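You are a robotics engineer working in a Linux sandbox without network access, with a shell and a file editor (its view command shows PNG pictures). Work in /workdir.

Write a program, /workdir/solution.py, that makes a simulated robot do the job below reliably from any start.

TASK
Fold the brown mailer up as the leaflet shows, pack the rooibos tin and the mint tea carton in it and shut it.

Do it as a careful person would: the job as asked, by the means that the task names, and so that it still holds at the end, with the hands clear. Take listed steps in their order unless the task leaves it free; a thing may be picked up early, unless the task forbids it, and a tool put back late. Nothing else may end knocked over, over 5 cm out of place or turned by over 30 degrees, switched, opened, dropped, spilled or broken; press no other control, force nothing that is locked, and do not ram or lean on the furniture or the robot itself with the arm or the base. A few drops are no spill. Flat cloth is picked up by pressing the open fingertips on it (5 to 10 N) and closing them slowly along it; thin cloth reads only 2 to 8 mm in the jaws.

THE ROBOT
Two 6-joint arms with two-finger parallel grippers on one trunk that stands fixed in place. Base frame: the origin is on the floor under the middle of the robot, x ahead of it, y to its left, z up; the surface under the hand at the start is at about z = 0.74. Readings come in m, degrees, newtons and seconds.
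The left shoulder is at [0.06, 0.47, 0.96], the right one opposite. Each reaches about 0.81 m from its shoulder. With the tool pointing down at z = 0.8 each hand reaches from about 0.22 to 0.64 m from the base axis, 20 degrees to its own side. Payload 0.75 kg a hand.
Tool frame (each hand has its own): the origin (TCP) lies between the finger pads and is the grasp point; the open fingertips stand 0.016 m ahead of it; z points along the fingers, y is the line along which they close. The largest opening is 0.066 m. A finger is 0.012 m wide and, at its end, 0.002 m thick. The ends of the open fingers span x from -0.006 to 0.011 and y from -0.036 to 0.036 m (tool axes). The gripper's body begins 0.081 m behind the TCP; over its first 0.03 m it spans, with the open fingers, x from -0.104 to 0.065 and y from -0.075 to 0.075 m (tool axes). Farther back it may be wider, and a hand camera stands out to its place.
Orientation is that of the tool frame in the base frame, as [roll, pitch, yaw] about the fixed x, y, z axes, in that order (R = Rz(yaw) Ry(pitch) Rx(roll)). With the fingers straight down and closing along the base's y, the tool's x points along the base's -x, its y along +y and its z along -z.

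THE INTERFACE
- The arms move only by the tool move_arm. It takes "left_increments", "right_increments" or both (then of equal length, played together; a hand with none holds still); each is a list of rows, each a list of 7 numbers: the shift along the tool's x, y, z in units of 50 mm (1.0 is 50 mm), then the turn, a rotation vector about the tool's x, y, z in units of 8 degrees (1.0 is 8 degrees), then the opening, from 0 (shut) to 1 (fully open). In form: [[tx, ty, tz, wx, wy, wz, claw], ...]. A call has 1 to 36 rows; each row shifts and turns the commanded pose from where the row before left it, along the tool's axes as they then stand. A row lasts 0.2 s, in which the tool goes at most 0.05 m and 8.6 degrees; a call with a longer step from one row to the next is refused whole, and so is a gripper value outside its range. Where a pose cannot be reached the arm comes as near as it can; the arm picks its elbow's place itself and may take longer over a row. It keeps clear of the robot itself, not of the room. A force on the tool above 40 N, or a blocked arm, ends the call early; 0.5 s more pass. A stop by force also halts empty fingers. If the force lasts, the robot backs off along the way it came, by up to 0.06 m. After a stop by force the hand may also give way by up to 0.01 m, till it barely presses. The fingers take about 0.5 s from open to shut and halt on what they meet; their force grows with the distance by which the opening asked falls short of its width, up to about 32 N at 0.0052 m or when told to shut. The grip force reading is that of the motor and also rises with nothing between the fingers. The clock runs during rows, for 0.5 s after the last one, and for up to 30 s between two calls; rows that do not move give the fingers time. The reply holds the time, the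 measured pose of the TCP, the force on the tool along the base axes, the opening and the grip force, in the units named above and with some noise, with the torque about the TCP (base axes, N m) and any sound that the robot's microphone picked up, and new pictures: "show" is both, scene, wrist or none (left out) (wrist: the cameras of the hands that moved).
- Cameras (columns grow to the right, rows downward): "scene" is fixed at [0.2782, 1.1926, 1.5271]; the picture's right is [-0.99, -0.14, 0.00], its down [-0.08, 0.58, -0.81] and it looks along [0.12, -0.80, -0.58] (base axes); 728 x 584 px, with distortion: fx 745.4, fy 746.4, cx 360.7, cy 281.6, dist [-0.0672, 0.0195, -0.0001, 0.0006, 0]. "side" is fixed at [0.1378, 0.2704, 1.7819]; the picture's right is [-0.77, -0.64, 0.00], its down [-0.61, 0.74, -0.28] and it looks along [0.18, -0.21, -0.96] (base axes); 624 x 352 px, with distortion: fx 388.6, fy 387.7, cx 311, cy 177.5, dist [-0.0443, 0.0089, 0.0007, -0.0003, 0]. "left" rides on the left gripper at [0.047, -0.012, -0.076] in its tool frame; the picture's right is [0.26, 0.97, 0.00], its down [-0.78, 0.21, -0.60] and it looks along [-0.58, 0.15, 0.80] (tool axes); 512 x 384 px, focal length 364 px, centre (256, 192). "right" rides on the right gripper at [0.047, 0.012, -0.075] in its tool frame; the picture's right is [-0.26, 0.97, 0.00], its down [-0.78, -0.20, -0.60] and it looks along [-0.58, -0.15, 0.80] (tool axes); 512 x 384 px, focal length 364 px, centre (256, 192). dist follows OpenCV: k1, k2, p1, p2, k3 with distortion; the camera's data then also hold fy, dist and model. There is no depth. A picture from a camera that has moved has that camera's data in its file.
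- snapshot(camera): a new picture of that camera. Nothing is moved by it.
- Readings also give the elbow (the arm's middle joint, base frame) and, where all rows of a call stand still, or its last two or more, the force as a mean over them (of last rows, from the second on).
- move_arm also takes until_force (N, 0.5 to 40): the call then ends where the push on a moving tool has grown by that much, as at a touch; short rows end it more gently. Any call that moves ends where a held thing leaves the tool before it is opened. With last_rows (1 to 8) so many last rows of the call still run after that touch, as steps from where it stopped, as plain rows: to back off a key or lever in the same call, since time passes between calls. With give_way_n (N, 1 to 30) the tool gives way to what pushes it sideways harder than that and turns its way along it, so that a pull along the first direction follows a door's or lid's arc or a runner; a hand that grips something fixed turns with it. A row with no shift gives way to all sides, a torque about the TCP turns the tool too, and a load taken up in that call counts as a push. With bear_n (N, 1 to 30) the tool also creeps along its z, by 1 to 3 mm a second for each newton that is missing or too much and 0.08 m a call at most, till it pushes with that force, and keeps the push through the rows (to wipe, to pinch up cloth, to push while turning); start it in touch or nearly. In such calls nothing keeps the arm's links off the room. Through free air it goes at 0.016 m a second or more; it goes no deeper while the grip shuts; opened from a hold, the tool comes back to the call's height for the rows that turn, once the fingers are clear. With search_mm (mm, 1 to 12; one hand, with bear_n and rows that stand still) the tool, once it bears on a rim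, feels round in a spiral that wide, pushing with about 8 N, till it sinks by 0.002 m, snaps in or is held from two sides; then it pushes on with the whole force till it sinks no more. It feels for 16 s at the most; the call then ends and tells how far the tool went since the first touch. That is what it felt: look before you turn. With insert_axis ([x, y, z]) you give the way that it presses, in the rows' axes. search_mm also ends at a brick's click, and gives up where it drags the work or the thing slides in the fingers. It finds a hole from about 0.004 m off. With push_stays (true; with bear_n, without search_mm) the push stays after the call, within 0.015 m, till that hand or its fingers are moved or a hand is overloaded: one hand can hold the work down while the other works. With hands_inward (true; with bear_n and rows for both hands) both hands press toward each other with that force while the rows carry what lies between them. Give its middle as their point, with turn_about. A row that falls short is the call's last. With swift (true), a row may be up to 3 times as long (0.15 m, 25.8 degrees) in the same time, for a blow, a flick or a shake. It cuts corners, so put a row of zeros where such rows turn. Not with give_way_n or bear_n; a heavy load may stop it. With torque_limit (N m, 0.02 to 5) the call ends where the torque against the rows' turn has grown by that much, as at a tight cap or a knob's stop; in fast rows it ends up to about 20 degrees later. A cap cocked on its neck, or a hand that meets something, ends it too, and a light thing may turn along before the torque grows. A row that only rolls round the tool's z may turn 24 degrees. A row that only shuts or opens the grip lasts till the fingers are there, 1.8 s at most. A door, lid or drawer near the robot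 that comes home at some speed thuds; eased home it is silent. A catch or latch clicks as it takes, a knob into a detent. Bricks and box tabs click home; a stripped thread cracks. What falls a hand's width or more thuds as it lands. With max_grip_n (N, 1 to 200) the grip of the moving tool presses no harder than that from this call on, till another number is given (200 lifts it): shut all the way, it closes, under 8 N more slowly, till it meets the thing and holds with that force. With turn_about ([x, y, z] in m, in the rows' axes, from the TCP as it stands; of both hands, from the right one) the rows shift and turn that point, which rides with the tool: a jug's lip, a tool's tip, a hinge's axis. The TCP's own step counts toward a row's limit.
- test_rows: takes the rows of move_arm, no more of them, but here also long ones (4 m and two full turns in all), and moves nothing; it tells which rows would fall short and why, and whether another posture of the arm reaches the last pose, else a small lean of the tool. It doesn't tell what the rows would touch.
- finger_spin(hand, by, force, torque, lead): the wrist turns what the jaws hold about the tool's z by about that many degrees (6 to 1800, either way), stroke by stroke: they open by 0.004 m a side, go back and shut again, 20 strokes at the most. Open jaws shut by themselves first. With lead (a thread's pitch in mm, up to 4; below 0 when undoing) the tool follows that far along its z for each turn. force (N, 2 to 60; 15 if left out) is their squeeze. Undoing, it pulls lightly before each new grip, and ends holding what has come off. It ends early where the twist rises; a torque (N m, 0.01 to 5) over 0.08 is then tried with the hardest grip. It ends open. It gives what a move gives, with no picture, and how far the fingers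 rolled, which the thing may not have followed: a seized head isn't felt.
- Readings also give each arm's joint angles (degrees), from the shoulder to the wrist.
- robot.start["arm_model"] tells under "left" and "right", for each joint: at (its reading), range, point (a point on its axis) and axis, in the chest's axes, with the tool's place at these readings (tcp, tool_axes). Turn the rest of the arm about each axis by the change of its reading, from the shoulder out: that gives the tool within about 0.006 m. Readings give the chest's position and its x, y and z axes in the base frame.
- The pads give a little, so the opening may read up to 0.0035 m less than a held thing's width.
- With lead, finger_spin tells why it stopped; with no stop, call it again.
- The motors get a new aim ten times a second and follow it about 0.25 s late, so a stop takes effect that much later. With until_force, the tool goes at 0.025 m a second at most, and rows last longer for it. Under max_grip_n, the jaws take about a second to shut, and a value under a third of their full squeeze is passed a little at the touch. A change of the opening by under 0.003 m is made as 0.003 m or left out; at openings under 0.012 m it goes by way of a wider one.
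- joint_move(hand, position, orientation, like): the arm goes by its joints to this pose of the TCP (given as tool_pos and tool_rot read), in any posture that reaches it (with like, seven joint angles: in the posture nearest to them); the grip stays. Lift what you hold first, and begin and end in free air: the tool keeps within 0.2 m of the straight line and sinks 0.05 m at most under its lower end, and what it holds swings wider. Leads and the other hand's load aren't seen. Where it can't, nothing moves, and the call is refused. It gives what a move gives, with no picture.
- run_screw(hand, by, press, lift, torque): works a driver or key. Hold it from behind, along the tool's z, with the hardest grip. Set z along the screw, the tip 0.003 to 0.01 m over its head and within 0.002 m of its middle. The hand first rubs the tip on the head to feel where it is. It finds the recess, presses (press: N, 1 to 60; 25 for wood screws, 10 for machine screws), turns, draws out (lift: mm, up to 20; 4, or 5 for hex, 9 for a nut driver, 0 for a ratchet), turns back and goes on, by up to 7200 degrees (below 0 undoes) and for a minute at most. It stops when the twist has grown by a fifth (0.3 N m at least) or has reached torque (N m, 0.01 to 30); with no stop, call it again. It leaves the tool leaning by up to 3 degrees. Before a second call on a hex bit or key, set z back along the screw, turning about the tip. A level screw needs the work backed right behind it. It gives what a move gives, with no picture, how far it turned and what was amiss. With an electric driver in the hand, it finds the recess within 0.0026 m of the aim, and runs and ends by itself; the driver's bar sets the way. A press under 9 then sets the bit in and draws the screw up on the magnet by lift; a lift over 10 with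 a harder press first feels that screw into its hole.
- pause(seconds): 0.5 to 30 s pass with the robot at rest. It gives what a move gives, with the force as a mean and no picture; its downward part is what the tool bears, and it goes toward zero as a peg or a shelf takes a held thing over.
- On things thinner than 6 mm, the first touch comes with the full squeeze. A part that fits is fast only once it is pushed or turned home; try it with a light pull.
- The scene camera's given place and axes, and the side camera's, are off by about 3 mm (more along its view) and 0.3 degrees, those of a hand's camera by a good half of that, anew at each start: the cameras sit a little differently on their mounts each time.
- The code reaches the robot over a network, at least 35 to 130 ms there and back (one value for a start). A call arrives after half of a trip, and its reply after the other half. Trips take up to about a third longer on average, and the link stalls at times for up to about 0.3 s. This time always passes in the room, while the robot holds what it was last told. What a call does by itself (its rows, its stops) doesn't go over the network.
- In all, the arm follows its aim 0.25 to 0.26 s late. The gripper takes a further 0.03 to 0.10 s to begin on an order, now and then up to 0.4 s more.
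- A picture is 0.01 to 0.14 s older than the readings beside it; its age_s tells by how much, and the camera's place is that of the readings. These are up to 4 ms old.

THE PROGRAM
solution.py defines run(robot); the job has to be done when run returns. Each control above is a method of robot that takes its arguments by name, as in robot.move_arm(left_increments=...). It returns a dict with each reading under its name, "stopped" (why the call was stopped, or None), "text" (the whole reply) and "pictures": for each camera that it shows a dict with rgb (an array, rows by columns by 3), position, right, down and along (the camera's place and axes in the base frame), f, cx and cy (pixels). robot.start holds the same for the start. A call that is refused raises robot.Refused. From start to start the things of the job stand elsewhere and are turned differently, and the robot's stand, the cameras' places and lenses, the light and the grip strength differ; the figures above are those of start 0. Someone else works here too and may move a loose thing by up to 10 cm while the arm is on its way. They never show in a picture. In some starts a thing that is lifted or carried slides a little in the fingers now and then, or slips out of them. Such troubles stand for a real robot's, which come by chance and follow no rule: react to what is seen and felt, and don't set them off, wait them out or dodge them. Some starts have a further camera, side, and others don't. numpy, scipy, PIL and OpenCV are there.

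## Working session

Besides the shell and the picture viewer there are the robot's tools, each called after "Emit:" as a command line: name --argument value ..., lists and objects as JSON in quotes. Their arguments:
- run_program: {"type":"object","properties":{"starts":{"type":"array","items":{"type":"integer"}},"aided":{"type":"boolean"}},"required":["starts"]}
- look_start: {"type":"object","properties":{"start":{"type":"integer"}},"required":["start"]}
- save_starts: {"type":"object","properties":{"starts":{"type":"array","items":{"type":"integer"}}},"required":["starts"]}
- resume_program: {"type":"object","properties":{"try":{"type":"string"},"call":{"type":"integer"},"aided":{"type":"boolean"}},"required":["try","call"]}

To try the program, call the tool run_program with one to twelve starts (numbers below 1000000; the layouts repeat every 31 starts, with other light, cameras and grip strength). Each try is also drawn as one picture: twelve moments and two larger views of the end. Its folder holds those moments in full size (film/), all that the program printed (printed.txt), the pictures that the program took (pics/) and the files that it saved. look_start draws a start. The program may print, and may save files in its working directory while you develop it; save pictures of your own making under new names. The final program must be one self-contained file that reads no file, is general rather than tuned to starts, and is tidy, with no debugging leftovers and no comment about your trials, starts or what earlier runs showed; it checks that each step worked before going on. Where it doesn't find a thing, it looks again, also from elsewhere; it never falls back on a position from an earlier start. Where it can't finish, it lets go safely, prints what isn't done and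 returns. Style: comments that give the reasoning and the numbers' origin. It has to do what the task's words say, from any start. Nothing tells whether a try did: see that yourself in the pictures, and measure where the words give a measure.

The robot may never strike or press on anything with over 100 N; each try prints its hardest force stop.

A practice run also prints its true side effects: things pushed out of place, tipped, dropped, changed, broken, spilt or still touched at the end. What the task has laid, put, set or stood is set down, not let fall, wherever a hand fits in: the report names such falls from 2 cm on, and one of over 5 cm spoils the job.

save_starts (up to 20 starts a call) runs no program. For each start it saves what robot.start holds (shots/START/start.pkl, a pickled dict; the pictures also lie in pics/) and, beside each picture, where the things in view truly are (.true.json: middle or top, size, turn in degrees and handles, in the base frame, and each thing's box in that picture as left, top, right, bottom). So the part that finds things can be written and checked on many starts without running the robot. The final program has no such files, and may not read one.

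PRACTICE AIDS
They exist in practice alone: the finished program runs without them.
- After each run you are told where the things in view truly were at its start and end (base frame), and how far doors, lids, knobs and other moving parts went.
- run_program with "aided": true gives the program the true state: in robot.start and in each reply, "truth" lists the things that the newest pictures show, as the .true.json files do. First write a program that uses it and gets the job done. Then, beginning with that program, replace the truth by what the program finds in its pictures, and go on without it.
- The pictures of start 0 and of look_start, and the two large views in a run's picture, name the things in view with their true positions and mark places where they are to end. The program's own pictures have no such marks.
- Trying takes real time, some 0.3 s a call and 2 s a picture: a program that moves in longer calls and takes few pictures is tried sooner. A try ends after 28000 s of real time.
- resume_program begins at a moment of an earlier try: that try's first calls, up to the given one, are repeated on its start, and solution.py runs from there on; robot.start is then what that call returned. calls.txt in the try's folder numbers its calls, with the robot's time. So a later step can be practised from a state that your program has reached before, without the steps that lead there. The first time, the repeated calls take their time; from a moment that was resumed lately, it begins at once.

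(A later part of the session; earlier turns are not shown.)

```bash
cd /workdir; cat src/1_geometry.py src/2_arm.py src/3_card.py
```

```text
"""Folds a die-cut mailer, packs the rooibos tin and the mint tea carton in it, and shuts it.

The mailer is modelled as rigid panels on hinges. One filter fits its pose and hinge angles, and the
errors of the arms' readings, to the pictures. Every fold is a path given in the mailer's own frame;
it is followed by a look, and is repeated if the look shows that it has not held.

Lengths are in metres and angles in degrees, unless a name or a comment says otherwise.
"""
import re
from contextlib import suppress

import cv2
import numpy as np
from scipy.ndimage import map_coordinates
from scipy.optimize import minimize
from scipy.spatial.transform import Rotation

SIDES = ('left', 'right')
X, Y, Z = np.eye(3)
NO_FORCE = np.zeros(3)
TABLE = 0.74


class Trouble(Exception):
    """A step has gone wrong; it may be tried again."""


class Unfinished(Exception):
    """A step has failed too often."""


# ---------------------------------------------------------------------------------------------------
# Poses (4 x 4 matrices)
# ---------------------------------------------------------------------------------------------------

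def pose(p, R=np.eye(3)):
    T = np.eye(4)
    T[:3, :3], T[:3, 3] = R, p
    return T


def inv(T):
    return pose(-T[:3, :3].T @ T[:3, 3], T[:3, :3].T)


def apply(T, points):
    return np.asarray(points, float) @ T[:3, :3].T + T[:3, 3]


def unit(v):
    return np.asarray(v, float) / np.linalg.norm(v)


def cs(angle):
    return np.cos(np.radians(angle)), np.sin(np.radians(angle))


def rodrigues(vector):
    return cv2.Rodrigues(np.asarray(vector, float))[0]


def turn(axis, angle):
    return rodrigues(unit(axis) * np.radians(angle))


def rotvec(R):
    return Rotation.from_matrix(R).as_rotvec()


def frame(z, x=None, y=None):
    """The rotation with this z axis whose x (or y) axis is nearest to the one given."""
    z = unit(z)
    x = unit(np.cross(y, z)) if x is None else unit(x - z * np.dot(x, z))
    return np.array([x, np.cross(z, x), z]).T


def tilt(azimuth, lean, yaw):
    """A hand with its fingers down, turned by yaw, then leant so that they point toward the azimuth.

    At yaw 0 the jaws close along y and the camera is on the -x side; at yaw 180 it is on the +x side.
    """
    c, s = cs(azimuth)
    return turn([s, -c, 0], lean) @ turn(Z, yaw) @ np.diag([-1.0, 1.0, -1.0])


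def at(p, R, tool_point):
    """The tool's pose with the orientation R that puts a point of the tool at p."""
    return pose(np.asarray(p, float) - R @ tool_point, R)


def on_table(x, y, yaw=0.0):
    return pose([x, y, TABLE], turn(Z, yaw))


def shifted(T, x=0.0, y=0.0, z=0.0):
    return pose(T[:3, 3] + [x, y, z], T[:3, :3])


def backed(T, distance):
    """The pose drawn back along the fingers."""
    return T @ pose([0, 0, -distance])


def nudged(T, twist):
    """The pose moved in its own frame by three shifts and a rotation vector."""
    return T @ pose(twist[:3], rodrigues(twist[3:]))


def between(A, B, t):
    return pose(A[:3, 3] * (1 - t) + B[:3, 3] * t, A[:3, :3] @ rodrigues(rotvec(A[:3, :3].T @ B[:3, :3]) * t))


def gap(A, B):
    """Distance and angle between two poses."""
    return np.linalg.norm(A[:3, 3] - B[:3, 3]), np.degrees(np.linalg.norm(rotvec(A[:3, :3].T @ B[:3, :3])))


def sign(side):
    return 1 if side == 'left' else -1


def sided(side, T):
    """A pose of the left hand, mirrored if it is meant for the right one."""
    M = np.diag([1.0, sign(side), 1.0, 1.0])
    return M @ T @ M


def blend(table, t):
    """Row t of a table, for any t between its first and last row."""
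    return [np.interp(t, np.arange(len(table)), column) for column in np.transpose(table)]


def quarters(first, last):
    """Quarter steps through a table, from just after the row first to the row last."""
    return np.arange(first, last, 0.25) + 0.25


# ---------------------------------------------------------------------------------------------------
# The arms and hands
# ---------------------------------------------------------------------------------------------------

OPEN = 0.066
# The fingers' ends are 16.4 mm ahead of the TCP and span x = -1.7 ... 7.8 mm (measured in the hand
# cameras' pictures). TIP is the middle between them.
TIP = np.array([0.003, 0, 0.0164])
TIP_HALF_WIDTH = 0.0048
# Boxes round the left hand's rail, wrist, bracket and camera, and round one shut finger (mm, tool axes).
BODY_BOXES = np.array([[(-35, -77, -112), (27, 77, -70)], [(-35, -25, -215), (25, 25, -112)],
                       [(-112, -22, -150), (-35, 22, -93)], [(27, -30, -97), (63, 8, -72)]]) / 1e3
FINGER_BOXES = np.array([[(-26, 5, -70), (24, 32, -40)], [(-18, 3, -40), (17, 22, -10)],
                         [(-10, 0, -10), (13, 12, 16)]]) / 1e3
BOX_EDGES = np.array([p for p in np.ndindex(4, 4, 4) if sum(v in (0, 3) for v in p) >= 2]) / 3
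BODY_POINTS = len(BODY_BOXES) * len(BOX_EDGES)
# The plate that carries the arms ends at this x, between these heights.
PLATE_X, PLATE_Z = 0.178, (0.783, 0.833)
# Torque that bends each joint by a radian, from the lag of the readings under known pushes.
STIFFNESS = np.degrees([2.8, 4.6, 4.0, 1.4, 0.9, 0.3])


def pad(finger, opening=OPEN):
    """The end of the inner face of the finger on the tool's +y (1) or -y (-1) side."""
    return TIP + finger * opening / 2 * Y


def hand_boxes(side, opening):
    finger = FINGER_BOXES + opening / 2 * Y
    return np.sort(np.concatenate([BODY_BOXES * [1, sign(side), 1], finger, finger * [1, -1, 1]]), 1)


def hand_points(side, opening):
    """Points on the edges of the hand's boxes; the first BODY_POINTS are not on the fingers."""
    boxes = hand_boxes(side, opening)
    return (boxes[:, None, 0] + BOX_EDGES * (boxes[:, 1] - boxes[:, 0])[:, None]).reshape(-1, 3)


def distance_to_hand(points, side, T, opening):
    p, boxes = apply(inv(T), points)[:, None], hand_boxes(side, opening)
    return np.maximum(boxes[:, 0] - p, p - boxes[:, 1]).max(2).min()


def distance_to_plate(points):
    return np.max([points[:, 0] - PLATE_X, points[:, 2] - PLATE_Z[1], PLATE_Z[0] - points[:, 2]], 0).min()


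class Chain:
    """An arm's kinematics. Joint angles are in radians."""
    JOINTS = [0, 1, 3, 4, 5, 6]  # the third of the seven listed joints never turns

    def __init__(self, model, chest):
        pick = lambda key: np.array(model[key], float)[self.JOINTS]
        self.home, self.limits, self.points = np.radians(pick('at')), np.radians(pick('range')), pick('point') + chest
        self.axes = np.array([unit(a) for a in pick('axis')])
        self.cross = np.array([np.cross(np.eye(3), a) for a in self.axes])
        U, _, V = np.linalg.svd(np.transpose(model['tool_axes']))
        self.tool = pose(np.add(model['tcp'], chest), U @ V)

    def place(self, q):
        """The tool's pose, and a point on each joint's axis and that axis."""
        d = (q - self.home)[:, None, None]
        turns = np.eye(3) + np.sin(d) * self.cross + (1 - np.cos(d)) * (self.cross @ self.cross)
        R, p, points, axes = np.eye(3), np.zeros(3), np.empty((6, 3)), np.empty((6, 3))
        for i in range(6):
            points[i], axes[i] = R @ self.points[i] + p, R @ self.axes[i]
            R = R @ turns[i]
            p = points[i] - R @ self.points[i]
        return pose(p, R) @ self.tool, points, axes

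    def fk(self, q):
        return self.place(q)[0]

    def jacobian(self, q):
        T, points, axes = self.place(q)
        return T, np.vstack([np.cross(axes, T[:3, 3] - points).T, axes.T])

    def ik(self, T, q):
        q = np.array(q, float)
        for _ in range(40):
            now, J = self.jacobian(q)
            error = np.r_[T[:3, 3] - now[:3, 3], rotvec(T[:3, :3] @ now[:3, :3].T)]
            if abs(error).max() < 1e-6:
                break
            step = J.T @ np.linalg.solve(J @ J.T + 1e-6 * np.eye(6), error)
            q += step * min(1, 0.4 / abs(step).max())
        return q

    def posture(self, T):
        """Joint angles for a pose, with the elbow up and the wrist bent down."""
        wrist = T[:3, 3] - 0.2 * T[:3, 2] - self.points[0]
        guesses = [np.array([-np.arctan2(wrist[1], wrist[0]), 0.5, 1.4, 0, 1.2, roll])
                   for roll in np.radians(np.arange(-180, 180, 60))]
        q = self.ik(T, min(guesses, key=lambda g: gap(self.fk(g), T)[1]))
        if q[4] < 0:
            q[3:] = q[3] + np.pi, -q[4], q[5] + np.pi
        return (q + np.pi) % (2 * np.pi) - np.pi

    def room(self, q):
        """Degrees left to the nearest joint limit."""
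        return np.degrees(np.minimum(q - self.limits[:, 0], self.limits[:, 1] - q).min())

    def lead(self, q, way):
        """How far each joint's aim must lead it when it turns up (way 1) or down (-1) against its friction.

        The figures are the lags read in slow free moves. The shoulder's grow with its load, which is
        taken as 0.85 kg at the elbow and 1.25 kg at the wrist.
        """
        points = self.place(q)[1]
        load = np.hypot(*(points[[2, 4]] - points[1])[:, :2].T) @ [0.85, 1.25] * 9.81 - 6.9
        up = np.array([0.17, 0.75 - 0.15 * load, 0.45, 0.15, 0.1, 0.15])
        down = np.array([-0.17, -1.58 - 0.25 * load, -0.48, -0.22, -0.38, -0.12])
        return np.radians((up + down) / 2 + way * (up - down) / 2)


# ---------------------------------------------------------------------------------------------------
# The mailer. Its frame has the origin under the middle of its floor, X toward the lid and Y to the left.
# ---------------------------------------------------------------------------------------------------

THICK = 0.0028
# Distances of the creases and free edges from the origin in the flat blank, measured in pictures of it.
WALL, FRONT_EDGE, LID, TUCK = 0.0565, 0.119, 0.1195, 0.2292       # along X
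EAR, WING, WING_EDGE = 0.095, 0.087, 0.1413                       # along Y
OUTER, TOP, INNER, INNER_EDGE = 0.0983, 0.1614, 0.1681, 0.2286    # along Y


def make_panels():
    """For each panel: its parent, a point on its crease, the crease's axis, and its outline (mm)."""
    def arc(x, y, radius, first, last):
        return [(x + radius * c, y + radius * s) for c, s in map(cs, np.linspace(first, last, 5))]

    def whole(half):
        return half + [(x, -y) for x, y in half[::-1]]

    panels = {'base': (None, None, None, whole([(-56.5, 98.3), (56.5, 98.3)])),
              'front': ('base', -WALL * X, Y, whole(arc(-119, 0, 10, 0, 90) + [(-119, 95), (-56.5, 95)])),
              'back': ('base', WALL * X, -Y, whole([(56.5, 95), (119.5, 95)])),
              'lid': ('back', LID * X, -Y, whole([(119.5, 88), (229.2, 88)])),
              'tuck': ('lid', TUCK * X, -Y, whole([(229.2, 83.3)] + arc(268, 65.3, 18, 90, 0)))}
    ear = [(59, 95), (59, 142.7), (63, 146.6), (101, 146.6), (115.6, 120.5), (117.5, 95)]
    wing = [(121.7, 88), (126, 101), (137.5, 115.7), (152.5, 130), (168.7, 141.3), (204.5, 141.3), (223, 88)]
    inner = [(53.1, 168.1), (51, 228.6), (40, 228.6), (38, 231.6), (21, 231.6), (19, 228.6)]
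    for side in SIDES:
        for name, parent, crease, outline in (
                ('front ear', 'front', EAR, [(-x, y) for x, y in ear]),
                ('back ear', 'back', EAR, ear),
                ('wing', 'lid', WING, wing),
                ('outer', 'base', OUTER, [(-57.5, 98.3), (-57.5, 161.4), (57.5, 161.4), (57.5, 98.3)]),
                ('top', side + ' outer', TOP, [(-53.3, 161.4), (-53.1, 168.1), (53.1, 168.1), (53.3, 161.4)]),
                ('inner', side + ' top', INNER, [(-x, y) for x, y in inner] + inner[::-1])):
            k = sign(side)
            panels[f'{side} {name}'] = (parent, k * crease * Y, k * X, [(x, k * y) for x, y in outline])
    return panels


PANELS = make_panels()
HINGES = list(PANELS)[1:]
OUTLINES = {name: np.c_[np.array(p[3]) / 1e3, np.zeros(len(p[3]))] for name, p in PANELS.items()}
# The four slots in the floor that take the inner walls' tabs (mm).
SLOTS = [[(x * 18, y * 89.5), (x * 41, y * 89.5), (x * 41, y * 93.5), (x * 18, y * 93.5)]
         for x in (1, -1) for y in (1, -1)]


def fold(radians):
    """Each panel's pose: it takes points of the flat blank (z = 0 in mid-card) to the mailer's frame."""
    poses = {'base': pose(THICK / 2 * Z)}
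    for name, angle in zip(HINGES, radians):
        parent, point, axis, _ = PANELS[name]
        R = rodrigues(axis * angle)
        poses[name] = poses[parent] @ pose(point - R @ point, R)
    return poses


def panel(name, **angles):
    """The pose of one panel (the left one of a pair) when the named hinges stand at these angles."""
    poses = fold(np.radians([angles.get(hinge.replace('left ', ''), 0) for hinge in HINGES]))
    return poses.get(name, poses.get('left ' + name))


def make_edges():
    """Points 4 mm apart along the cut edges and creases: panel, hinge (-1: none), point, tangent, outward."""
    rows = []
    for k, (name, (parent, _, _, outline)) in enumerate(PANELS.items()):
        for hole, polygon in [(False, outline)] + [(True, slot) for slot in SLOTS if name == 'base']:
            corners = np.array(polygon, float)
            sense = np.sign(cv2.contourArea(np.float32(corners), True)) * (-1 if hole else 1)
            for a, b in zip(corners, np.roll(corners, -1, 0)):
                length = np.linalg.norm(b - a)
                if length < 3.5:
                    continue
                along, n = (b - a) / length, max(1, int(length / 4))
                out = np.array([along[1], -along[0]]) * sense
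                for p in a + (np.arange(n)[:, None] + 0.5) / n * (b - a):
                    beyond = [other for other in PANELS if other != name and cv2.pointPolygonTest(
                        np.float32(PANELS[other][3]), tuple(map(float, p + 0.7 * out)), False) >= 0]
                    if not beyond:
                        hinge = -1
                    elif parent == beyond[0] or PANELS[beyond[0]][0] == name:
                        hinge = HINGES.index(name if parent == beyond[0] else beyond[0])
                    else:
                        continue
                    rows.append((k, hinge, *p / 1e3, 0, *along, 0, *out, 0))
    return np.array(rows)


def lineage(name):
    return [] if name == 'base' else [name] + lineage(PANELS[name][0])


def half_planes(outline):
    p = cv2.convexHull(np.float32(outline[:, :2]))[:, 0].astype(float)
    along = np.roll(p, -1, 0) - p
    normals = np.c_[along[:, 1], -along[:, 0]] / np.linalg.norm(along, axis=1)[:, None]
    return normals, (normals * p).sum(1)


EDGES = make_edges()
CARRIES = np.array([[hinge in lineage(name) for hinge in HINGES] for name in PANELS])
HALF_PLANES = {name: half_planes(outline) for name, outline in OUTLINES.items()}


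def beyond_outline(name, points):
    """How far points in a panel's plane lie outside it (negative: inside)."""
    normals, offsets = HALF_PLANES[name]
    return (points[:, :2] @ normals.T - offsets).max(1)


def spread_over(name):
    """Points 6 mm apart all over a panel."""
    low, high = OUTLINES[name].min(0), OUTLINES[name].max(0)
    grid = np.stack(np.meshgrid(*(np.linspace(a, b, int((b - a) / 0.006) + 1) for a, b in zip(low, high))), -1)
    return grid.reshape(-1, 3)[beyond_outline(name, grid.reshape(-1, 3)) < 1e-4]


CARD_POINTS = {name: spread_over(name) for name in PANELS}


def first_hit(poses, eye, points, own):
    """How far along the ray from the eye to each point (1: at the point) it first meets another panel."""
    first = np.full(len(points), np.inf)
    for k, (name, T) in enumerate(poses.items()):
        start = apply(inv(T), eye)
        ray = apply(inv(T), points) - start
        t = (np.sign(start[2]) * THICK / 2 - start[2]) / np.where(abs(ray[:, 2]) < 1e-9, 1e-9, ray[:, 2])
        hit = (t > 0) & (t < first) & (own != k) & (beyond_outline(name, start + t[:, None] * ray) < 0.0005)
        first[hit] = t[hit]
    return first
```

```bash
cd /workdir; cat src/4_sight.py
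```

```text
# ---------------------------------------------------------------------------------------------------
# Sight
# ---------------------------------------------------------------------------------------------------

# Length and width of the two things to pack, and their common height, measured in pictures of them.
GOODS = {'rooibos tin': (0.080, 0.050), 'mint tea carton': (0.086, 0.046)}
GOODS_HEIGHT = 0.018
# The hand cameras' places on the tools, from the robot's description.
MOUNTS = {side: pose([0.0471, -0.0124 * sign(side), -0.0752],
                     frame([-0.5768, 0.1528 * sign(side), 0.8025], x=np.array([0.256 * sign(side), 0.9667, 0])))
          for side in SIDES}
# Three edges of the open +y finger that its camera sees, and three points that bound the finger's root.
FINGER_EDGES = np.array([[(-1.7, 33, 16.4), (7.8, 33, 16.4)], [(-1.7, 33, 16.4), (-18.2, 37.5, -30)],
                         [(7.8, 36.3, 16.4), (17.4, 55.6, -30)]]) / 1e3
FINGER_ROOT = np.array([(23, 38, -55), (-27, 40, -55), (23, 66, -55)]) / 1e3
# Maps of the table have cells of 5 mm and cover all that the arms can reach.
CELL, MAP_CORNER = 0.005, np.array([-0.15, -0.75])
MAP = np.stack(np.meshgrid(np.arange(220), np.arange(300), indexing='ij'), -1) * CELL + MAP_CORNER


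def cells(points):
    return tuple(np.clip(np.round((points[:, :2] - MAP_CORNER) / CELL), 0, np.subtract(MAP.shape[:2], 1)).astype(int).T)


def lens(picture, points):
    """Pixels (as array indices) of points given in the camera's own frame."""
    z = np.maximum(points[..., 2], 1e-3)
    x, y = points[..., 0] / z, points[..., 1] / z
    if 'dist' in picture:
        k1, k2, p1, p2, k3 = picture['dist']
        r = np.minimum(x * x + y * y, 2)
        gain = 1 + k1 * r + k2 * r ** 2 + k3 * r ** 3
        x, y = (x * gain + 2 * p1 * x * y + p2 * (r + 2 * x * x), y * gain + p1 * (r + 2 * y * y) + 2 * p2 * x * y)
    return np.stack([x * picture['f'] + picture['cx'], y * picture.get('fy', picture['f']) + picture['cy']], -1) - 0.5


def sample(image, pixels):
    return map_coordinates(image, [pixels[..., 1], pixels[..., 0]], order=1, cval=np.nan)


def paint(image, corners):
    cv2.fillPoly(image, [np.int32(corners * 8)], 1, cv2.LINE_8, 3)


def paint_blank(image, T, scale=1.0):
    """Draw the flat blank on a map of the table."""
    for outline in OUTLINES.values():
        paint(image, (apply(T, outline * scale)[:, :2] - MAP_CORNER)[:, ::-1] / CELL)


def goods_corners(name):
    length, width = GOODS[name]
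    return (np.array(list(np.ndindex(2, 2, 2))) - [0.5, 0.5, 0]) * [length, width, GOODS_HEIGHT]


def normals_of(tangents):
    return np.c_[tangents[:, 1], -tangents[:, 0]] / (np.linalg.norm(tangents, axis=1)[:, None] + 1e-12)


class View:
    """A picture, the readings it was taken at, and what each of its pixels shows.

    Colours are log(red / green) and log(blue / green) less those of the green table, which takes out
    both shade and the camera's cast. The card then lies near (0.3, -0.17), the tin near (0.8, -0.05)
    and the carton near (-0.35, -0.37).
    """

    def __init__(self, name, picture, tints, q=None, width=None):
        self.name, self.picture, self.q, self.width = name, picture, q, width
        logs = np.log(cv2.GaussianBlur(picture['rgb'].astype(np.float32), (0, 0), 0.7) + 4)
        self.light, self.red = logs[..., 1], logs[..., 0] - logs[..., 1]
        colour = cv2.GaussianBlur(np.dstack([self.red, logs[..., 2] - logs[..., 1]]), (0, 0), 1.0)
        r, b = colour.transpose(2, 0, 1)
        greenish = (abs(r + 0.17) < 0.15) & (abs(r + b + 0.29) < 0.11) & (self.light > np.log(70))
        if name not in tints and greenish.mean() > 0.03:
            tints[name] = np.median(colour[greenish], 0)
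        r, b = (colour - tints.get(name, (-0.14, -0.12))).transpose(2, 0, 1)
        self.card = (r > 0.19) & (r < 0.6) & (b < -0.08) & (b > -0.6) & (self.light > np.log(30))
        self.table = (abs(r) < 0.085) & (abs(b) < 0.07) & (self.light > np.log(40))
        self.goods = {'rooibos tin': (r > 0.4) & (b > -0.22 * r), 'mint tea carton': (r < -0.12) & (b < -0.13)}
        self.fingers = self.find_fingers()
        self.label = np.float32(self.card * 1.0 - self.table) * ~self.fingers
        self.small = cv2.resize(self.label, None, fx=1 / 4, fy=1 / 4, interpolation=cv2.INTER_AREA)

    def find_fingers(self):
        """Where a hand camera's own fingers are, with a margin of 8 pixels."""
        mask = np.zeros(self.light.shape, np.uint8)
        if self.name in SIDES:
            finger = np.vstack([FINGER_EDGES.reshape(-1, 3), FINGER_ROOT]) - (OPEN - self.width) / 2 * Y
            for k in (1, -1):
                hull = cv2.convexHull(np.int32(lens(self.picture, apply(inv(MOUNTS[self.name]), finger * [1, k, 1]))))
                cv2.fillPoly(mask, [hull], 1)
                cv2.polylines(mask, [hull], True, 1, 16)
        return mask > 0

    def find_edges(self, pixels, normals, reach):
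        """How far along each normal an evenly lit face of card ends, and whether it does within reach."""
        d = np.arange(-reach - 4, reach + 2.1, 0.5)
        line = pixels[:, None] + d[None, :, None] * normals[:, None]
        aside = 1.5 * normals_of(normals)[:, None]
        light, red, card = ((sample(image, line - aside) + sample(image, line) + sample(image, line + aside)) / 3
                            for image in (self.light, self.red, np.float32(self.card)))
        i = np.arange(8, len(d) - 4)
        even = np.exp(-((light[:, i - 8] - light[:, i - 4]) / 0.12) ** 2)
        contrast = abs(light[:, i - 2] - light[:, i + 2]) + 2 * np.maximum(red[:, i - 2] - red[:, i + 2], 0)
        strength = np.nan_to_num(contrast * card[:, i - 6] * even)
        slope = np.nan_to_num(np.hypot(light[:, i - 1] - light[:, i + 1], red[:, i - 1] - red[:, i + 1]))
        peak = np.zeros(slope.shape, bool)
        peak[:, 1:-1] = (slope[:, 1:-1] >= slope[:, :-2]) & (slope[:, 1:-1] > slope[:, 2:])
        row, best = np.arange(len(pixels)), (np.minimum(strength, 0.4) * peak * np.exp(-0.5 * (d[i] / reach) ** 2)).argmax(1)
        found = peak[row, best] & (strength[row, best] > 0.09)
        best = np.clip(best, 1, len(i) - 2)
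        a, b, c = (slope[row, best + k] for k in (-1, 0, 1))
        return d[i][best] + 0.25 * np.clip((a - c) / (a - 2 * b + c - 1e-9), -2, 2), found


class World:
    """A Kalman filter over the arms' joint offsets, the cameras' mounts, and the mailer's pose and hinges.

    The hands lie some degrees from where they are read. Nearly all of that is a constant offset of each
    joint, which views of the blank from a few postures fix to within a millimetre at the fingertips.
    """
    OFFSETS = {'left': slice(0, 6), 'right': slice(12, 18)}
    CAMERAS = {'left': slice(6, 12), 'right': slice(18, 24), 'scene': slice(24, 30), 'side': slice(30, 36)}
    MAILER, ANGLES, SIZE = slice(36, 39), slice(39, 55), 55

    def __init__(self, start):
        self.chain = {side: Chain(start['arm_model'][side], start['chest position']) for side in SIDES}
        # The first doubts are the errors that the robot's description gives.
        arm = [*np.radians([1.5, 1.5, 1.5, 3, 3, 3]), 0.0012, 0.0012, 0.002, 0.003, 0.003, 0.003]
        fixed = [0.003, 0.003, 0.006, 0.006, 0.006, 0.006]
        self.x = np.zeros(self.SIZE)
        self.P = np.diag(np.square(arm * 2 + fixed * 2 + [0.1, 0.1, 0.5] + [1e-4] * len(HINGES)))
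        # Maps of where bare table has been seen, and of where either that or the flat blank has.
        self.bare, self.clear = np.zeros((2, *MAP.shape[:2]), bool)

    def mailer(self, x=None):
        x, y, yaw = (self.x if x is None else x)[self.MAILER]
        return on_table(x, y, np.degrees(yaw))

    def panels(self, x=None):
        x = self.x if x is None else x
        mailer = self.mailer(x)
        return {name: mailer @ T for name, T in fold(x[self.ANGLES]).items()}

    def slot(self, hinge):
        return self.ANGLES.start + HINGES.index(hinge)

    def angle(self, hinge):
        return np.degrees(self.x[self.slot(hinge)])

    def reset(self, i, value, doubt):
        self.P[i, :] = self.P[:, i] = 0
        self.x[i], self.P[i, i] = value, doubt ** 2

    def expect(self, angles, doubt=5):
        for hinge, angle in angles.items():
            self.reset(self.slot(hinge), np.radians(angle), np.radians(doubt))

    def expect_mailer(self, T, doubt):
        """Set the mailer's pose; it turns by about 7 radians for each metre that it is shifted by mishap."""
        values = *T[:2, 3], np.arctan2(T[1, 0], T[0, 0])
        for i, value, scale in zip(range(self.MAILER.start, self.MAILER.stop), values, (1, 1, 7)):
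            self.reset(i, value, doubt * scale)

    def camera(self, view, x=None):
        x = self.x if x is None else x
        if view.name in SIDES:
            T = self.chain[view.name].fk(view.q + x[self.OFFSETS[view.name]]) @ MOUNTS[view.name]
        else:
            T = pose(view.picture['position'], frame(view.picture['along'], x=np.array(view.picture['right'])))
        return nudged(T, x[self.CAMERAS[view.name]])

    # Coarse fit: the model's silhouette against the pixels of card and of table, at a quarter of the size.

    def silhouettes(self, views, x):
        panels = self.panels(x)
        for view in views:
            mask, to_camera = np.zeros(view.small.shape, np.uint8), inv(self.camera(view, x))
            for name, T in panels.items():
                points = apply(to_camera @ T, OUTLINES[name])
                if points[:, 2].max() > 0.02:
                    points[:, 2] = np.maximum(points[:, 2], 0.02)
                    paint(mask, (lens(view.picture, points) + 0.5) / 4 - 0.5)
            yield view, mask

    def over_clear_table(self, view, x):
        f, cx, cy = (view.picture[key] / 4 for key in ('f', 'cx', 'cy'))
        from_map = [(0, CELL, MAP_CORNER[0]), (CELL, 0, MAP_CORNER[1]), (0, 0, TABLE), (0, 0, 1)]
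        to_view = [(f, 0, cx - 0.5), (0, f, cy - 0.5), (0, 0, 1)] @ inv(self.camera(view, x))[:3] @ from_map
        inner = cv2.erode(np.uint8(self.clear), np.ones((5, 5), np.uint8))
        return cv2.warpPerspective(inner, to_view, view.small.shape[::-1], flags=cv2.INTER_NEAREST) > 0

    def cover(self, views, x):
        return sum((mask * view.small).sum() for view, mask in self.silhouettes(views, x))

    def mismatch(self, views, x):
        """The share of the model that lies on bare table, plus that of a band round it that shows card.

        The floor and wooden things are as brown as card, so the band counts only over the clear table.
        """
        counts = np.zeros(4)
        for view, mask in self.silhouettes(views, x):
            core = cv2.erode(mask, np.ones((3, 3), np.uint8)) > 0
            band = cv2.dilate(mask, np.ones((11, 11), np.uint8)) > cv2.dilate(mask, np.ones((3, 3), np.uint8))
            band &= self.over_clear_table(view, x)
            counts += [(view.small[core] < -0.5).sum(), (view.small[core] > 0.5).sum(),
                       (view.small[band] > 0.5).sum(), (view.small[band] < -0.5).sum()]
        if counts[1] < 100:
            return 1.0
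        return counts[0] / counts[:2].sum() + counts[2] / max(counts[2:].sum(), 1)

    def search(self, views, x, rounds=8, n=100):
        """Cross-entropy search for the best cover, along those doubts that move the outline visibly."""
        root = np.linalg.cholesky(self.P + 1e-14 * np.eye(self.SIZE))
        J = np.vstack([self.jacobian(view, x, *self.edges(view, x, hide=False)) for view in views]) @ root
        if not len(J):
            return x
        _, pixels, directions = np.linalg.svd(J / np.sqrt(len(J)), full_matrices=False)
        basis = root @ directions[:max(1, (pixels > 1.5).sum())].T
        score = lambda y: self.cover(views, x + basis @ y) - 8 * y @ y
        rng, mean, spread = np.random.default_rng(0), np.zeros(basis.shape[1]), 1.5 * np.eye(basis.shape[1])
        best = mean
        for _ in range(rounds):
            top = np.array(sorted(rng.multivariate_normal(mean, spread, n), key=score)[-n // 8:])
            move = top.mean(0) - mean
            spread = 0.35 * spread + 0.65 * np.atleast_2d(np.cov(top.T, bias=True)) + 0.3 * np.outer(move, move)
            mean = mean + move
            best = max(best, top[-1], mean, key=score)
        return x + basis @ best

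    def scan(self, views, x, hinges):
        """Try each hinge over its whole range; it leaves its expected angle only for a clearly better cover."""
        x = x.copy()
        for hinge in hinges:
            i = self.slot(hinge)

            def score(angle):
                x[i] = angle
                return self.cover(views, x) - 25 * min(abs(angle - self.x[i]) / np.radians(15), 1)
            x[i] = max([self.x[i], *np.radians(np.arange(-40 * ('ear' in hinge), 121, 4))], key=score)
        return x

    # Fine fit: the model's edges against the edges in the pictures.

    def edges(self, view, x, hide=True):
        """The edge points that the view should show: place, panel, pixel and outward normal in the picture."""
        camera, panels = self.camera(view, x), self.panels(x)
        to_camera, eye = inv(camera), camera[:3, 3]
        owner, hinge = EDGES[:, :2].T.astype(int)
        poses = np.array(list(panels.values()))[owner]
        points, along, out = (np.einsum('nij,nj->ni', poses[:, :3, :3], EDGES[:, i:i + 3]) for i in (2, 5, 8))
        points += poses[:, :3, 3]
        facing = (poses[:, :3, 2] * (eye - points)).sum(1) / np.linalg.norm(eye - points, axis=1)
        points += poses[:, :3, 2] * (np.sign(facing) * THICK / 2)[:, None]
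        local = apply(to_camera, points)
        pixels = lens(view.picture, local)
        # A face seen at under 10 degrees is too thin, and a crease shows only from 35 degrees on.
        shown = ((local[:, 2] > 0.03) & (pixels > 4).all(1) & (pixels < np.subtract(view.light.shape[::-1], 5)).all(1)
                 & (abs(facing) > 0.17) & ((hinge < 0) | (abs(x[self.ANGLES][hinge]) > 0.6)))
        shown[shown] &= ~view.fingers[tuple(pixels[shown, ::-1].astype(int).T)]
        if hide:
            shown[shown] &= first_hit(panels, eye, points[shown], owner[shown]) > 1 - 0.0015 / local[shown, 2]
        points, pixels = points[shown], pixels[shown]
        along, out = (lens(view.picture, apply(to_camera, points + 1e-4 * v[shown])) - pixels for v in (along, out))
        normals = normals_of(along)
        return points, owner[shown], pixels, normals * np.sign((out * normals).sum(1))[:, None]

    def jacobian(self, view, x, points, owner, pixels, normals):
        """By how many pixels each edge point moves along its normal for a change of each unknown."""
        camera, J = self.camera(view, x), np.zeros((len(points), self.SIZE))
        local = apply(inv(camera), points)
        gain = np.stack([((lens(view.picture, local + 1e-6 * e) - pixels) * normals).sum(1) / 1e-6
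                         for e in np.eye(3)], 1) @ camera[:3, :3].T
        about = lambda axis, point: (np.cross(axis, points - point) * gain).sum(1)
        J[:, self.CAMERAS[view.name]] = -np.column_stack(
            [gain @ camera[:3, :3], *(about(axis, camera[:3, 3]) for axis in camera[:3, :3].T)])
        if view.name in SIDES:
            _, joints, axes = self.chain[view.name].place(view.q + x[self.OFFSETS[view.name]])
            J[:, self.OFFSETS[view.name]] = -np.column_stack(list(map(about, axes, joints)))
        J[:, self.MAILER] = np.c_[gain[:, :2], about(Z, self.mailer(x)[:3, 3])]
        panels = self.panels(x)
        for i, hinge in enumerate(HINGES):
            T, (_, point, axis, _) = panels[hinge], PANELS[hinge]
            J[:, self.slot(hinge)] = about(T[:3, :3] @ axis, apply(T, point)) * CARRIES[owner, i]
        return J

    def refine(self, views, start, prior):
        """Iterated robust Kalman update. Returns how many edge points fit, the state and its covariance.

        Each picture gets a pose error of its own (0.4 mm, 0.07 degrees), so that none is trusted too far.
        """
        n, extra = self.SIZE, np.zeros(6 * len(views))
        z, z0 = np.r_[start, extra], np.r_[prior, extra]
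        known = np.diag(np.r_[np.zeros(n), np.tile([0.0004] * 3 + [0.0012] * 3, len(views)) ** -2.0])
        known[:n, :n] = np.linalg.inv(self.P)
        for reach in (12, 7, 4, 3):
            rows, errors = [], []
            for i, view in enumerate(views):
                points, owner, pixels, normals = self.edges(view, z[:n])
                J = np.zeros((len(points), len(z)))
                J[:, :n] = self.jacobian(view, z[:n], points, owner, pixels, normals)
                J[:, n + 6 * i:n + 6 * i + 6] = J[:, self.CAMERAS[view.name]]
                error, found = view.find_edges(pixels + normals * (J[:, n:] @ z[n:])[:, None], normals, reach)
                rows.append(J[found])
                errors.append(error[found])
            J, error, change, scale = np.vstack(rows), np.concatenate(errors), np.zeros(len(z)), reach / 3.5
            for _ in range(10):
                weight = (1 + ((error - J @ change) / scale) ** 2) ** -2 / max(scale, 1.2) ** 2
                information = known + J.T @ (J * weight[:, None])
                change = np.linalg.solve(information, J.T @ (weight * error) - known @ (z - z0))
            z += change
        return (abs(error - J @ change) < 1.3).sum(), z[:n], np.linalg.inv(information)[:n, :n]

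    def look(self, views, hinges=(), rounds=8, guesses=()):
        """Fit the state to the views, if it can be made to match them.

        The hinges named may be anywhere. Each guess is another set of angles that they are likely to have.
        """
        starts, fits = [self.scan(views, self.x, hinges)], []
        starts.append(self.scan(views, self.search(views, starts[0], rounds), hinges))
        for guess in guesses:
            starts.append(starts[1].copy())
            starts[-1][[self.slot(hinge) for hinge in guess]] = np.radians(list(guess.values()))
        for start in starts:
            prior = self.x.copy()
            for hinge in hinges:
                prior[self.slot(hinge)] = start[self.slot(hinge)]
            count, x, P = self.refine(views, start, prior)
            fits.append((count * (1 - 3 * self.mismatch(views, x)), x, P))
        merit, x, P = max(fits, key=lambda fit: fit[0])
        good = bool(merit > 20 and self.mismatch(views, x) < 0.1)
        if good:
            self.x, self.P = x, P
        return good

    def fit_mount(self, view):
        """The fingers' edges are fixed to the tool, so they show how its camera sits on it."""
        lines = FINGER_EDGES - (OPEN - view.width) / 2 * Y
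        lines = np.concatenate([lines, lines * [1, -1, 1]])
        along = np.repeat(lines[:, 1] - lines[:, 0], 8, 0)
        points = np.repeat(lines[:, 0], 8, 0) + np.tile(np.linspace(0.15, 0.8, 8), 6)[:, None] * along
        inside = np.repeat([[0.001, 0.041, -0.005], [0.001, -0.041, -0.005]], 24, 0)
        project = lambda mount, p: lens(view.picture, apply(inv(nudged(MOUNTS[view.name], mount)), p))
        i, grey, change = self.CAMERAS[view.name], np.exp(view.light), np.zeros(self.SIZE)
        for reach in (14, 5):
            mount = (self.x + change)[i]
            pixels = project(mount, points)
            normals = normals_of(project(mount, points + 1e-3 * along) - pixels)
            normals *= np.sign(((pixels - project(mount, inside)) * normals).sum(1))[:, None]
            d = np.arange(-reach, reach, 0.25)
            grey_at = lambda k: sample(grey, pixels[:, None] + (d + k)[None, :, None] * normals[:, None])
            rise = np.nan_to_num(grey_at(0.7) - grey_at(-0.7)) * (grey_at(-3) < 90)  # the fingers are dark
            found = rise.max(1) > 8
            J = np.zeros((found.sum(), self.SIZE))
            J[:, i] = np.stack([((project(mount + 1e-6 * e, points) - pixels) * normals).sum(1) / 1e-6
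                                for e in np.eye(6)], 1)[found]
            error, weight = d[rise.argmax(1)][found] + J @ change, np.ones(len(J))
            for _ in range(6):
                P = np.linalg.inv(np.linalg.inv(self.P) + J.T @ (J * weight[:, None]) / 4)
                change = P @ (J.T @ (weight * error)) / 4
                weight = (1 + ((error - J @ change) / 1.5) ** 2) ** -2
        self.x, self.P = self.x + change, P

    # Searches over the whole table.

    def plan(self, view, image):
        """An image of the view's size, laid out as a map of the table."""
        local = apply(inv(self.camera(view)), np.dstack([MAP, np.full(MAP.shape[:2], TABLE + THICK / 2)]))
        pixels = np.float32(np.where(local[..., 2:] > 0.03, lens(view.picture, local), -9))
        return cv2.remap(np.float32(image), pixels[..., 0], pixels[..., 1], cv2.INTER_LINEAR)

    def map_table(self, views):
        blank = np.zeros(MAP.shape[:2], np.uint8)
        paint_blank(blank, self.mailer())
        for view in views:
            self.bare |= self.plan(view, view.table) > 0.5
        self.clear = cv2.morphologyEx(blank | self.bare, cv2.MORPH_CLOSE, np.ones((5, 5), np.uint8)) > 0

    def find_blank(self, views):
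        """Match the flat blank's outline, with a rim of table 30 mm wide, at every place and turn."""
        seen, matches = np.float32(sum(self.plan(view, view.label) for view in views).clip(-1, 1)), []
        for yaw in range(-90, 91, 3):
            shape = np.zeros((131, 131), np.uint8)
            paint_blank(shape, on_table(*MAP[65, 65], yaw))
            template = np.float32(2.0 * shape - cv2.dilate(shape, np.ones((13, 13), np.uint8)))
            _, match, _, (j, i) = cv2.minMaxLoc(cv2.matchTemplate(seen, template, cv2.TM_CCORR))
            matches.append((match, *MAP[i + 65, j + 65], yaw))
        self.expect_mailer(on_table(*max(matches)[1:]), 0.012)

    def find_goods(self, view, name, floor=TABLE):
        """The best fit of a thing lying at that height to a patch of its colour: (overlap, pose).

        The hull of the patch takes in the pale label. The overlap is 1 for a perfect fit.
        """
        camera, (height, width) = self.camera(view), view.light.shape
        border = np.float32([(0, 0), (width - 1, 0), (width - 1, height - 1), (0, height - 1)])
        mask = cv2.morphologyEx(np.uint8(view.goods[name]), cv2.MORPH_CLOSE, np.ones((5, 5), np.uint8))
        patches = sorted(cv2.findContours(mask, cv2.RETR_EXTERNAL, cv2.CHAIN_APPROX_SIMPLE)[0], key=cv2.contourArea)
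        lying = lambda v: pose([v[0] / 1e3, v[1] / 1e3, floor], turn(Z, v[2]))
        best = 0.0, None
        for patch in patches[-4:]:
            hull = np.float32(cv2.convexHull(patch))

            def misfit(v):
                outline = cv2.convexHull(np.float32(lens(view.picture, apply(inv(camera) @ lying(v), goods_corners(name)))))
                both = cv2.intersectConvexConvex(outline, hull)[0]
                return -both / (cv2.intersectConvexConvex(outline, border)[0] + cv2.contourArea(hull) - both)
            if cv2.contourArea(hull) < 40:
                continue
            centre = (hull[:, 0].mean(0) - [view.picture['cx'], view.picture['cy']]) / view.picture['f']
            ray = camera[:3, :3] @ [*centre, 1]
            place = camera[:3, 3] + ray * (floor + GOODS_HEIGHT / 2 - camera[2, 3]) / ray[2]
            if ray[2] > -0.1 or not (0.1 < place[0] < 0.75 and abs(place[1]) < 0.7):
                continue
            for guess in sorted(([*place[:2] * 1e3, yaw] for yaw in range(0, 180, 15)), key=misfit)[:2]:
                simplex = np.vstack([guess, guess + np.diag([10, 10, 12])])
                fit = minimize(misfit, guess, method='Nelder-Mead', options={'initial_simplex': simplex, 'xatol': 0.2})
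                best = max(best, (-fit.fun, lying(fit.x)), key=lambda b: b[0])
        return best
```

```bash
cd /workdir; cat src/5_motion.py
```

```text
# ---------------------------------------------------------------------------------------------------
# Motion
# ---------------------------------------------------------------------------------------------------

# From here a hand is clear of the mailer in any state, and its camera takes in the whole of it.
WATCH = pose([0, 0.25, 0.12], tilt(-90, 25, -90))


class Hand:
    """One arm. Its poses and forces are given in the mailer's frame, and as if it were the left arm."""

    def __init__(self, bot, side):
        self.bot, self.side, self.world, self.chain = bot, side, bot.world, bot.world.chain[side]
        self.read(bot.robot.start)
        self.restart()
        self.opening = self.width

    def read(self, reply):
        R = Rotation.from_euler('xyz', reply[self.side + '_tool_rot'], degrees=True).as_matrix()
        self.measured = pose(reply[self.side + '_tool_pos'], R)
        rough = np.radians(reply[self.side + '_joint angles'])[Chain.JOINTS]
        self.reading = self.chain.ik(self.measured, rough)  # the pose is read more finely than the joints
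        self.width = reply[self.side + '_gripper_width']
        self.moment = np.array(reply[self.side + '_moment'])

    def restart(self):
        """Take the measured pose for the commanded one, as the robot does when it stops a move."""
        self.commanded, self.q, self.force, self.way = self.measured, self.reading, NO_FORCE, np.zeros(6)

    @property
    def other(self):
        return self.bot.hands[1 - SIDES.index(self.side)]

    @property
    def offsets(self):
        return self.world.x[World.OFFSETS[self.side]]

    def true_pose(self, q):
        return self.chain.fk(q + self.offsets)

    def to_base(self, T):
        return self.world.mailer() @ sided(self.side, T)

    def from_base(self, T):
        return sided(self.side, inv(self.world.mailer()) @ T)

    @property
    def now(self):
        return self.from_base(self.true_pose(self.reading))

    @property
    def post(self):
        """Where the hand watches from. It follows the mailer, but not its turn and not far aside."""
        x, y = self.world.mailer()[:2, 3]
        return self.from_base(on_table(max(x, 0.31), np.clip(y, -0.05, 0.05)) @ sided(self.side, WATCH))

    def hinge(self, name):
        """The hinge of that name; of a pair, the one on this hand's side."""
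        return name if name in HINGES else f'{self.side} {name}'

    def angle(self, name):
        return self.world.angle(self.hinge(name))

    def plan(self):
        return Plan(self)

    def commands(self, steps):
        """For each step of a plan, the poses to command (within a row's limits) and the opening.

        The joints are springs with friction, so the command leads the wanted pose by the friction's lag
        and by the deflection that gives the wanted force. That sets forces far better than they are read.
        """
        out, A = [], self.commanded
        settled = (self.q if self.force.any() else self.reading).copy()
        least = np.radians(0.08)
        for q, opening, F in steps:
            T, J = self.chain.jacobian(q)
            bend, more = (J.T @ np.r_[f, np.cross(T[:3, :3] @ TIP, f)] / STIFFNESS for f in (F, F - self.force))
            # A push that only eases keeps its lead; reversing that would let go altogether.
            moves, loads = abs(q - settled) > least, (abs(more) > least) & ((F - self.force) @ F >= 0)
            self.way = np.where(moves, np.sign(q - settled), np.where(loads, np.sign(more), self.way))
            settled[moves] = q[moves]
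            B = self.chain.fk(q + self.chain.lead(q, self.way) + bend)
            distance, angle = gap(A, B)
            n = int(np.ceil(max(distance / 0.049, angle / 7.9, 1e-9)))
            out.append([(between(A, B, (k + 1) / n), opening) for k in range(n)])
            A, self.q, self.opening, self.force = B, q, opening, F
        return out

    def row(self, T, opening):
        """The row of move_arm that takes the commanded pose to T."""
        D, self.commanded = inv(self.commanded) @ T, T
        claw = float(np.clip(opening / OPEN, 0, 1))
        return [*(D[:3, 3] / 0.05).tolist(), *(np.degrees(rotvec(D[:3, :3])) / 8).tolist(), claw]


class Plan:
    """A hand's next moves, built up by chained calls.

    Each step lasts 0.2 s and holds the joint readings to reach, the opening, and the force that the
    fingertips are to exert. An opening or a push stays until another one is given.
    """

    def __init__(self, hand):
        self.hand, self.steps = hand, []
        self.q, self.opening, self.force = hand.q, hand.opening, hand.force

    @property
    def end(self):
        return self.hand.from_base(self.hand.true_pose(self.q))

    def add(self, q, opening, force):
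        self.q, self.opening, self.force = q, self.opening if opening is None else opening, force
        self.steps.append((self.q, self.opening, self.force))

    def reaching(self, T, true_q):
        q = true_q - self.hand.offsets
        if gap(self.hand.true_pose(q), T)[0] > 2e-4 or self.hand.chain.room(q) < 2:
            raise Trouble(f'the {self.hand.side} hand cannot reach {T[:3, 3].round(3)}')
        return q

    def line(self, *targets, opening=None, push=None, step=0.025, spin=6):
        """Straight lines through the targets, by at most step, spin and 5 N at a time."""
        hand = self.hand
        for target in targets:
            A, B, F = hand.true_pose(self.q), hand.to_base(target), self.force
            G = F if push is None else hand.world.mailer()[:3, :3] @ (push * [1, sign(hand.side), 1])
            distance, angle = gap(A, B)
            n = max(1, int(np.ceil(max(distance / step, angle / spin, np.linalg.norm(G - F) / 5) - 1e-6)))
            for t in np.arange(1, n + 1) / n:
                T = between(A, B, t)
                self.add(self.reaching(T, hand.chain.ik(T, self.q + hand.offsets)), opening, F + (G - F) * t)
        return self

    def swing(self, target, opening=None):
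        """Even turns of the joints to the target, slower at the end so that the arm does not overrun."""
        chain, start, T = self.hand.chain, self.q, self.hand.to_base(target)
        change = self.reaching(T, chain.posture(T)) - start
        path = [chain.fk(start + change * t) for t in np.linspace(0, 1, 9)]
        n = int(np.ceil(8 * max(max(d / 0.04, a / 7) for d, a in map(gap, path, path[1:]))))
        done = np.cumsum([0.5] + [1] * max(n - 1, 0) + [0.5, 0.2])
        for t in done / done[-1]:
            self.add(start + change * t, opening, NO_FORCE)
        return self

    def retire(self):
        return self.swing(self.hand.post, OPEN)

    def stay(self, n, opening=None):
        for _ in range(n):
            self.add(self.q, opening, self.force)
        return self

    def by(self, x=0.0, y=0.0, z=0.0, **options):
        return self.line(shifted(self.end, x, y, z), **options)

    def back(self, distance, **options):
        return self.line(backed(self.end, distance), **options)

    def relax(self):
        return self.line(self.end, push=NO_FORCE)

    def press(self, T, force):
        return self.line(shifted(T, z=0.006), T, step=0.01).line(T, push=-force * Z)

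    def run(self, **options):
        return self.hand.bot.run(self, **options)


class Bot:
    """The robot: it plays plans, takes pictures and keeps the World up to date."""

    def __init__(self, robot):
        self.robot, self.world = robot, World(robot.start)
        self.hands = self.left, self.right = [Hand(self, side) for side in SIDES]
        self.fixed_cameras = [name for name in robot.start['pictures'] if name not in SIDES]
        self.things = [Thing(name, self) for name in GOODS]
        self.tints, self.locked = {}, set()

    def call(self, control, **arguments):
        try:
            return getattr(self.robot, control)(**arguments)
        except self.robot.Refused as refusal:
            raise Unfinished(f'the robot refused a call: {refusal}')

    def clearance(self, plans, alone=False):
        """The least room between a hand and the table, the robot's plate or (unless alone) the other hand."""
        steps = {hand: [(hand.q, hand.opening, None)] for hand in self.hands}
        steps.update({plan.hand: plan.steps for plan in plans})
        least = np.inf
        for i in range(max(map(len, steps.values()))):
            places = {hand: (hand.side, hand.true_pose(q), opening) for hand, own in steps.items()
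                      for q, opening, _ in [own[min(i, len(own) - 1)]]}
            for hand, (side, T, opening) in places.items():
                points = apply(T, hand_points(side, opening))
                if any(plan.hand is hand for plan in plans):
                    least = min(least, distance_to_plate(points), points[:BODY_POINTS, 2].min() - TABLE)
                if not alone:
                    least = min(least, distance_to_hand(points, *places[hand.other]))
        return least

    def room_to_card(self, hand, q, opening, standing=False):
        """The room between a hand and the mailer, or only those of its parts that stand off the table."""
        card = np.vstack([apply(T, CARD_POINTS[name]) for name, T in self.world.panels().items()])
        card = card[card[:, 2] > TABLE + 0.01] if standing else card
        return distance_to_hand(card, hand.side, hand.true_pose(q), opening) if len(card) else np.inf

    def run(self, *plans, carrying=False, **options):
        """Play the plans together. Returns the number of clicks heard."""
        if self.clearance(plans) < -0.002:
            raise Trouble('a hand would run into the robot or the table')
        hands, n, aims, clicks = [plan.hand for plan in plans], max(len(plan.steps) for plan in plans), [], 0
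        commands = [plan.hand.commands(plan.steps + plan.steps[-1:] * (n - len(plan.steps))) for plan in plans]
        for step in zip(*commands):
            aims += [{hand: poses[min(k, len(poses) - 1)] for hand, poses in zip(hands, step)}
                     for k in range(max(map(len, step)))]
        while aims:
            reply = self.call('move_arm', **options, **{
                hand.side + '_increments': [hand.row(*aim[hand]) for aim in aims[:36]] for hand in aims[0]})
            for hand in self.hands:
                hand.read(reply)
            clicks += reply.get('heard', '').count('click')
            stop = reply['stopped']
            if not stop:
                aims = aims[36:]
            elif 'left the tool' in stop and not carrying:
                # Card that slides between closing jaws counts as lost. The move is taken up where it
                # ended; a hand that was holding still has been eased off too, and has to press again.
                row = int(re.search(r'row (\d+)', stop).group(1))
                aims = [{**{hand: (hand.commanded, hand.opening) for hand in self.hands}, **aim} for aim in aims[row - 1:]]
                aims[:1] = [{hand: (between(hand.measured, T, t), opening) for hand, (T, opening) in aims[0].items()}
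                            for t in (0.33, 0.67, 1)]
                for hand in self.hands:
                    hand.commanded = hand.measured
            else:
                for hand in self.hands:
                    hand.restart()
                raise Trouble(stop)
        return clicks

    def view(self, name, picture):
        hand = dict(zip(SIDES, self.hands)).get(name)
        return View(name, picture, self.tints, *((hand.reading, hand.width) if hand else ()))

    def snap(self, cameras):
        return [self.view(name, self.call('snapshot', camera=name)['pictures'][name]) for name in cameras]

    def look(self, *outcomes, cameras=('left', 'right', 'scene')):
        """Find the mailer again. Each outcome gives angles that the last step may have left hinges at.

        The first outcome is the likeliest, but those hinges may be anywhere, or have stayed as they were.
        Any other hinge that is bent may have given by a few degrees. The mailer mostly creeps by some
        millimetres; if it is not found there, it is sought as far off as someone may have moved it.
        """
        world, views = self.world, self.snap(cameras)
        free, before = [hinge for hinge in HINGES if hinge not in self.locked], world.mailer()
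        expected = outcomes[0] if outcomes else {}
        guesses = [*outcomes[1:], {hinge: world.angle(hinge) for hinge in expected}] if outcomes else []
        world.expect({hinge: world.angle(hinge) for hinge in free if abs(world.angle(hinge)) > 2}, 3)
        world.expect(expected, 8)
        for doubt, hinges in ((0.005, expected), (0.04, expected), (0.005, free), (0.04, free)):
            world.expect({hinge: world.angle(hinge) for hinge in hinges}, 8)
            world.expect_mailer(before, doubt)
            if world.look(views, hinges, 6 if doubt < 0.01 else 14, guesses):
                if gap(before, world.mailer())[0] > 0.012:  # a fit from far off is rough
                    world.expect_mailer(world.mailer(), 0.005)
                    world.look(views, hinges)
                return views
        raise Trouble('the mailer is not seen as expected')

    def watch(self, *outcomes):
        self.run(*(hand.plan().retire().stay(2) for hand in self.hands))
        for hand in self.hands:
            # In free air a hand comes to rest within 5 mm of its aim, unless its commands have lost count.
            aim = hand.chain.fk(hand.q)
            if gap(hand.measured, aim)[0] > 0.008:
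                hand.commanded, hand.q = hand.measured @ inv(aim) @ hand.commanded, hand.reading
        views = self.look(*outcomes)
        for thing in self.things:
            thing.follow(views)

    def withdraw(self):
        """Ease off, let go, and take each hand out by the way that brushes least card."""
        self.run(*(hand.plan().relax().stay(2) for hand in self.hands))
        holding = [hand for hand in self.hands if hand.width - hand.opening > 0.001]
        if holding:
            self.run(*(hand.plan().stay(4, min(hand.width + 0.02, OPEN)) for hand in holding), max_grip_n=200)
        for hand in self.hands:
            ways = []
            for back, out, up in ((0, 0, 0), (0.08, 0, 0), (0, 0, 0.09), (0, 0.08, 0.02), (0.04, 0.03, 0.08),
                                  (0, 0.03, 0), (0.12, 0, 0.02), (0, 0.06, 0.08)):
                try:
                    plan = hand.plan().back(back, step=0.01).by(y=out, z=up, step=0.01).swing(hand.post)
                except Trouble:
                    continue
                brushed = sum(max(0.004 - self.room_to_card(hand, q, opening), 0) for q, opening, _ in plan.steps)
                if self.clearance([plan]) > -0.002:
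                    ways.append((brushed, plan))
            if ways:
                min(ways, key=lambda way: way[0])[1].run()
```

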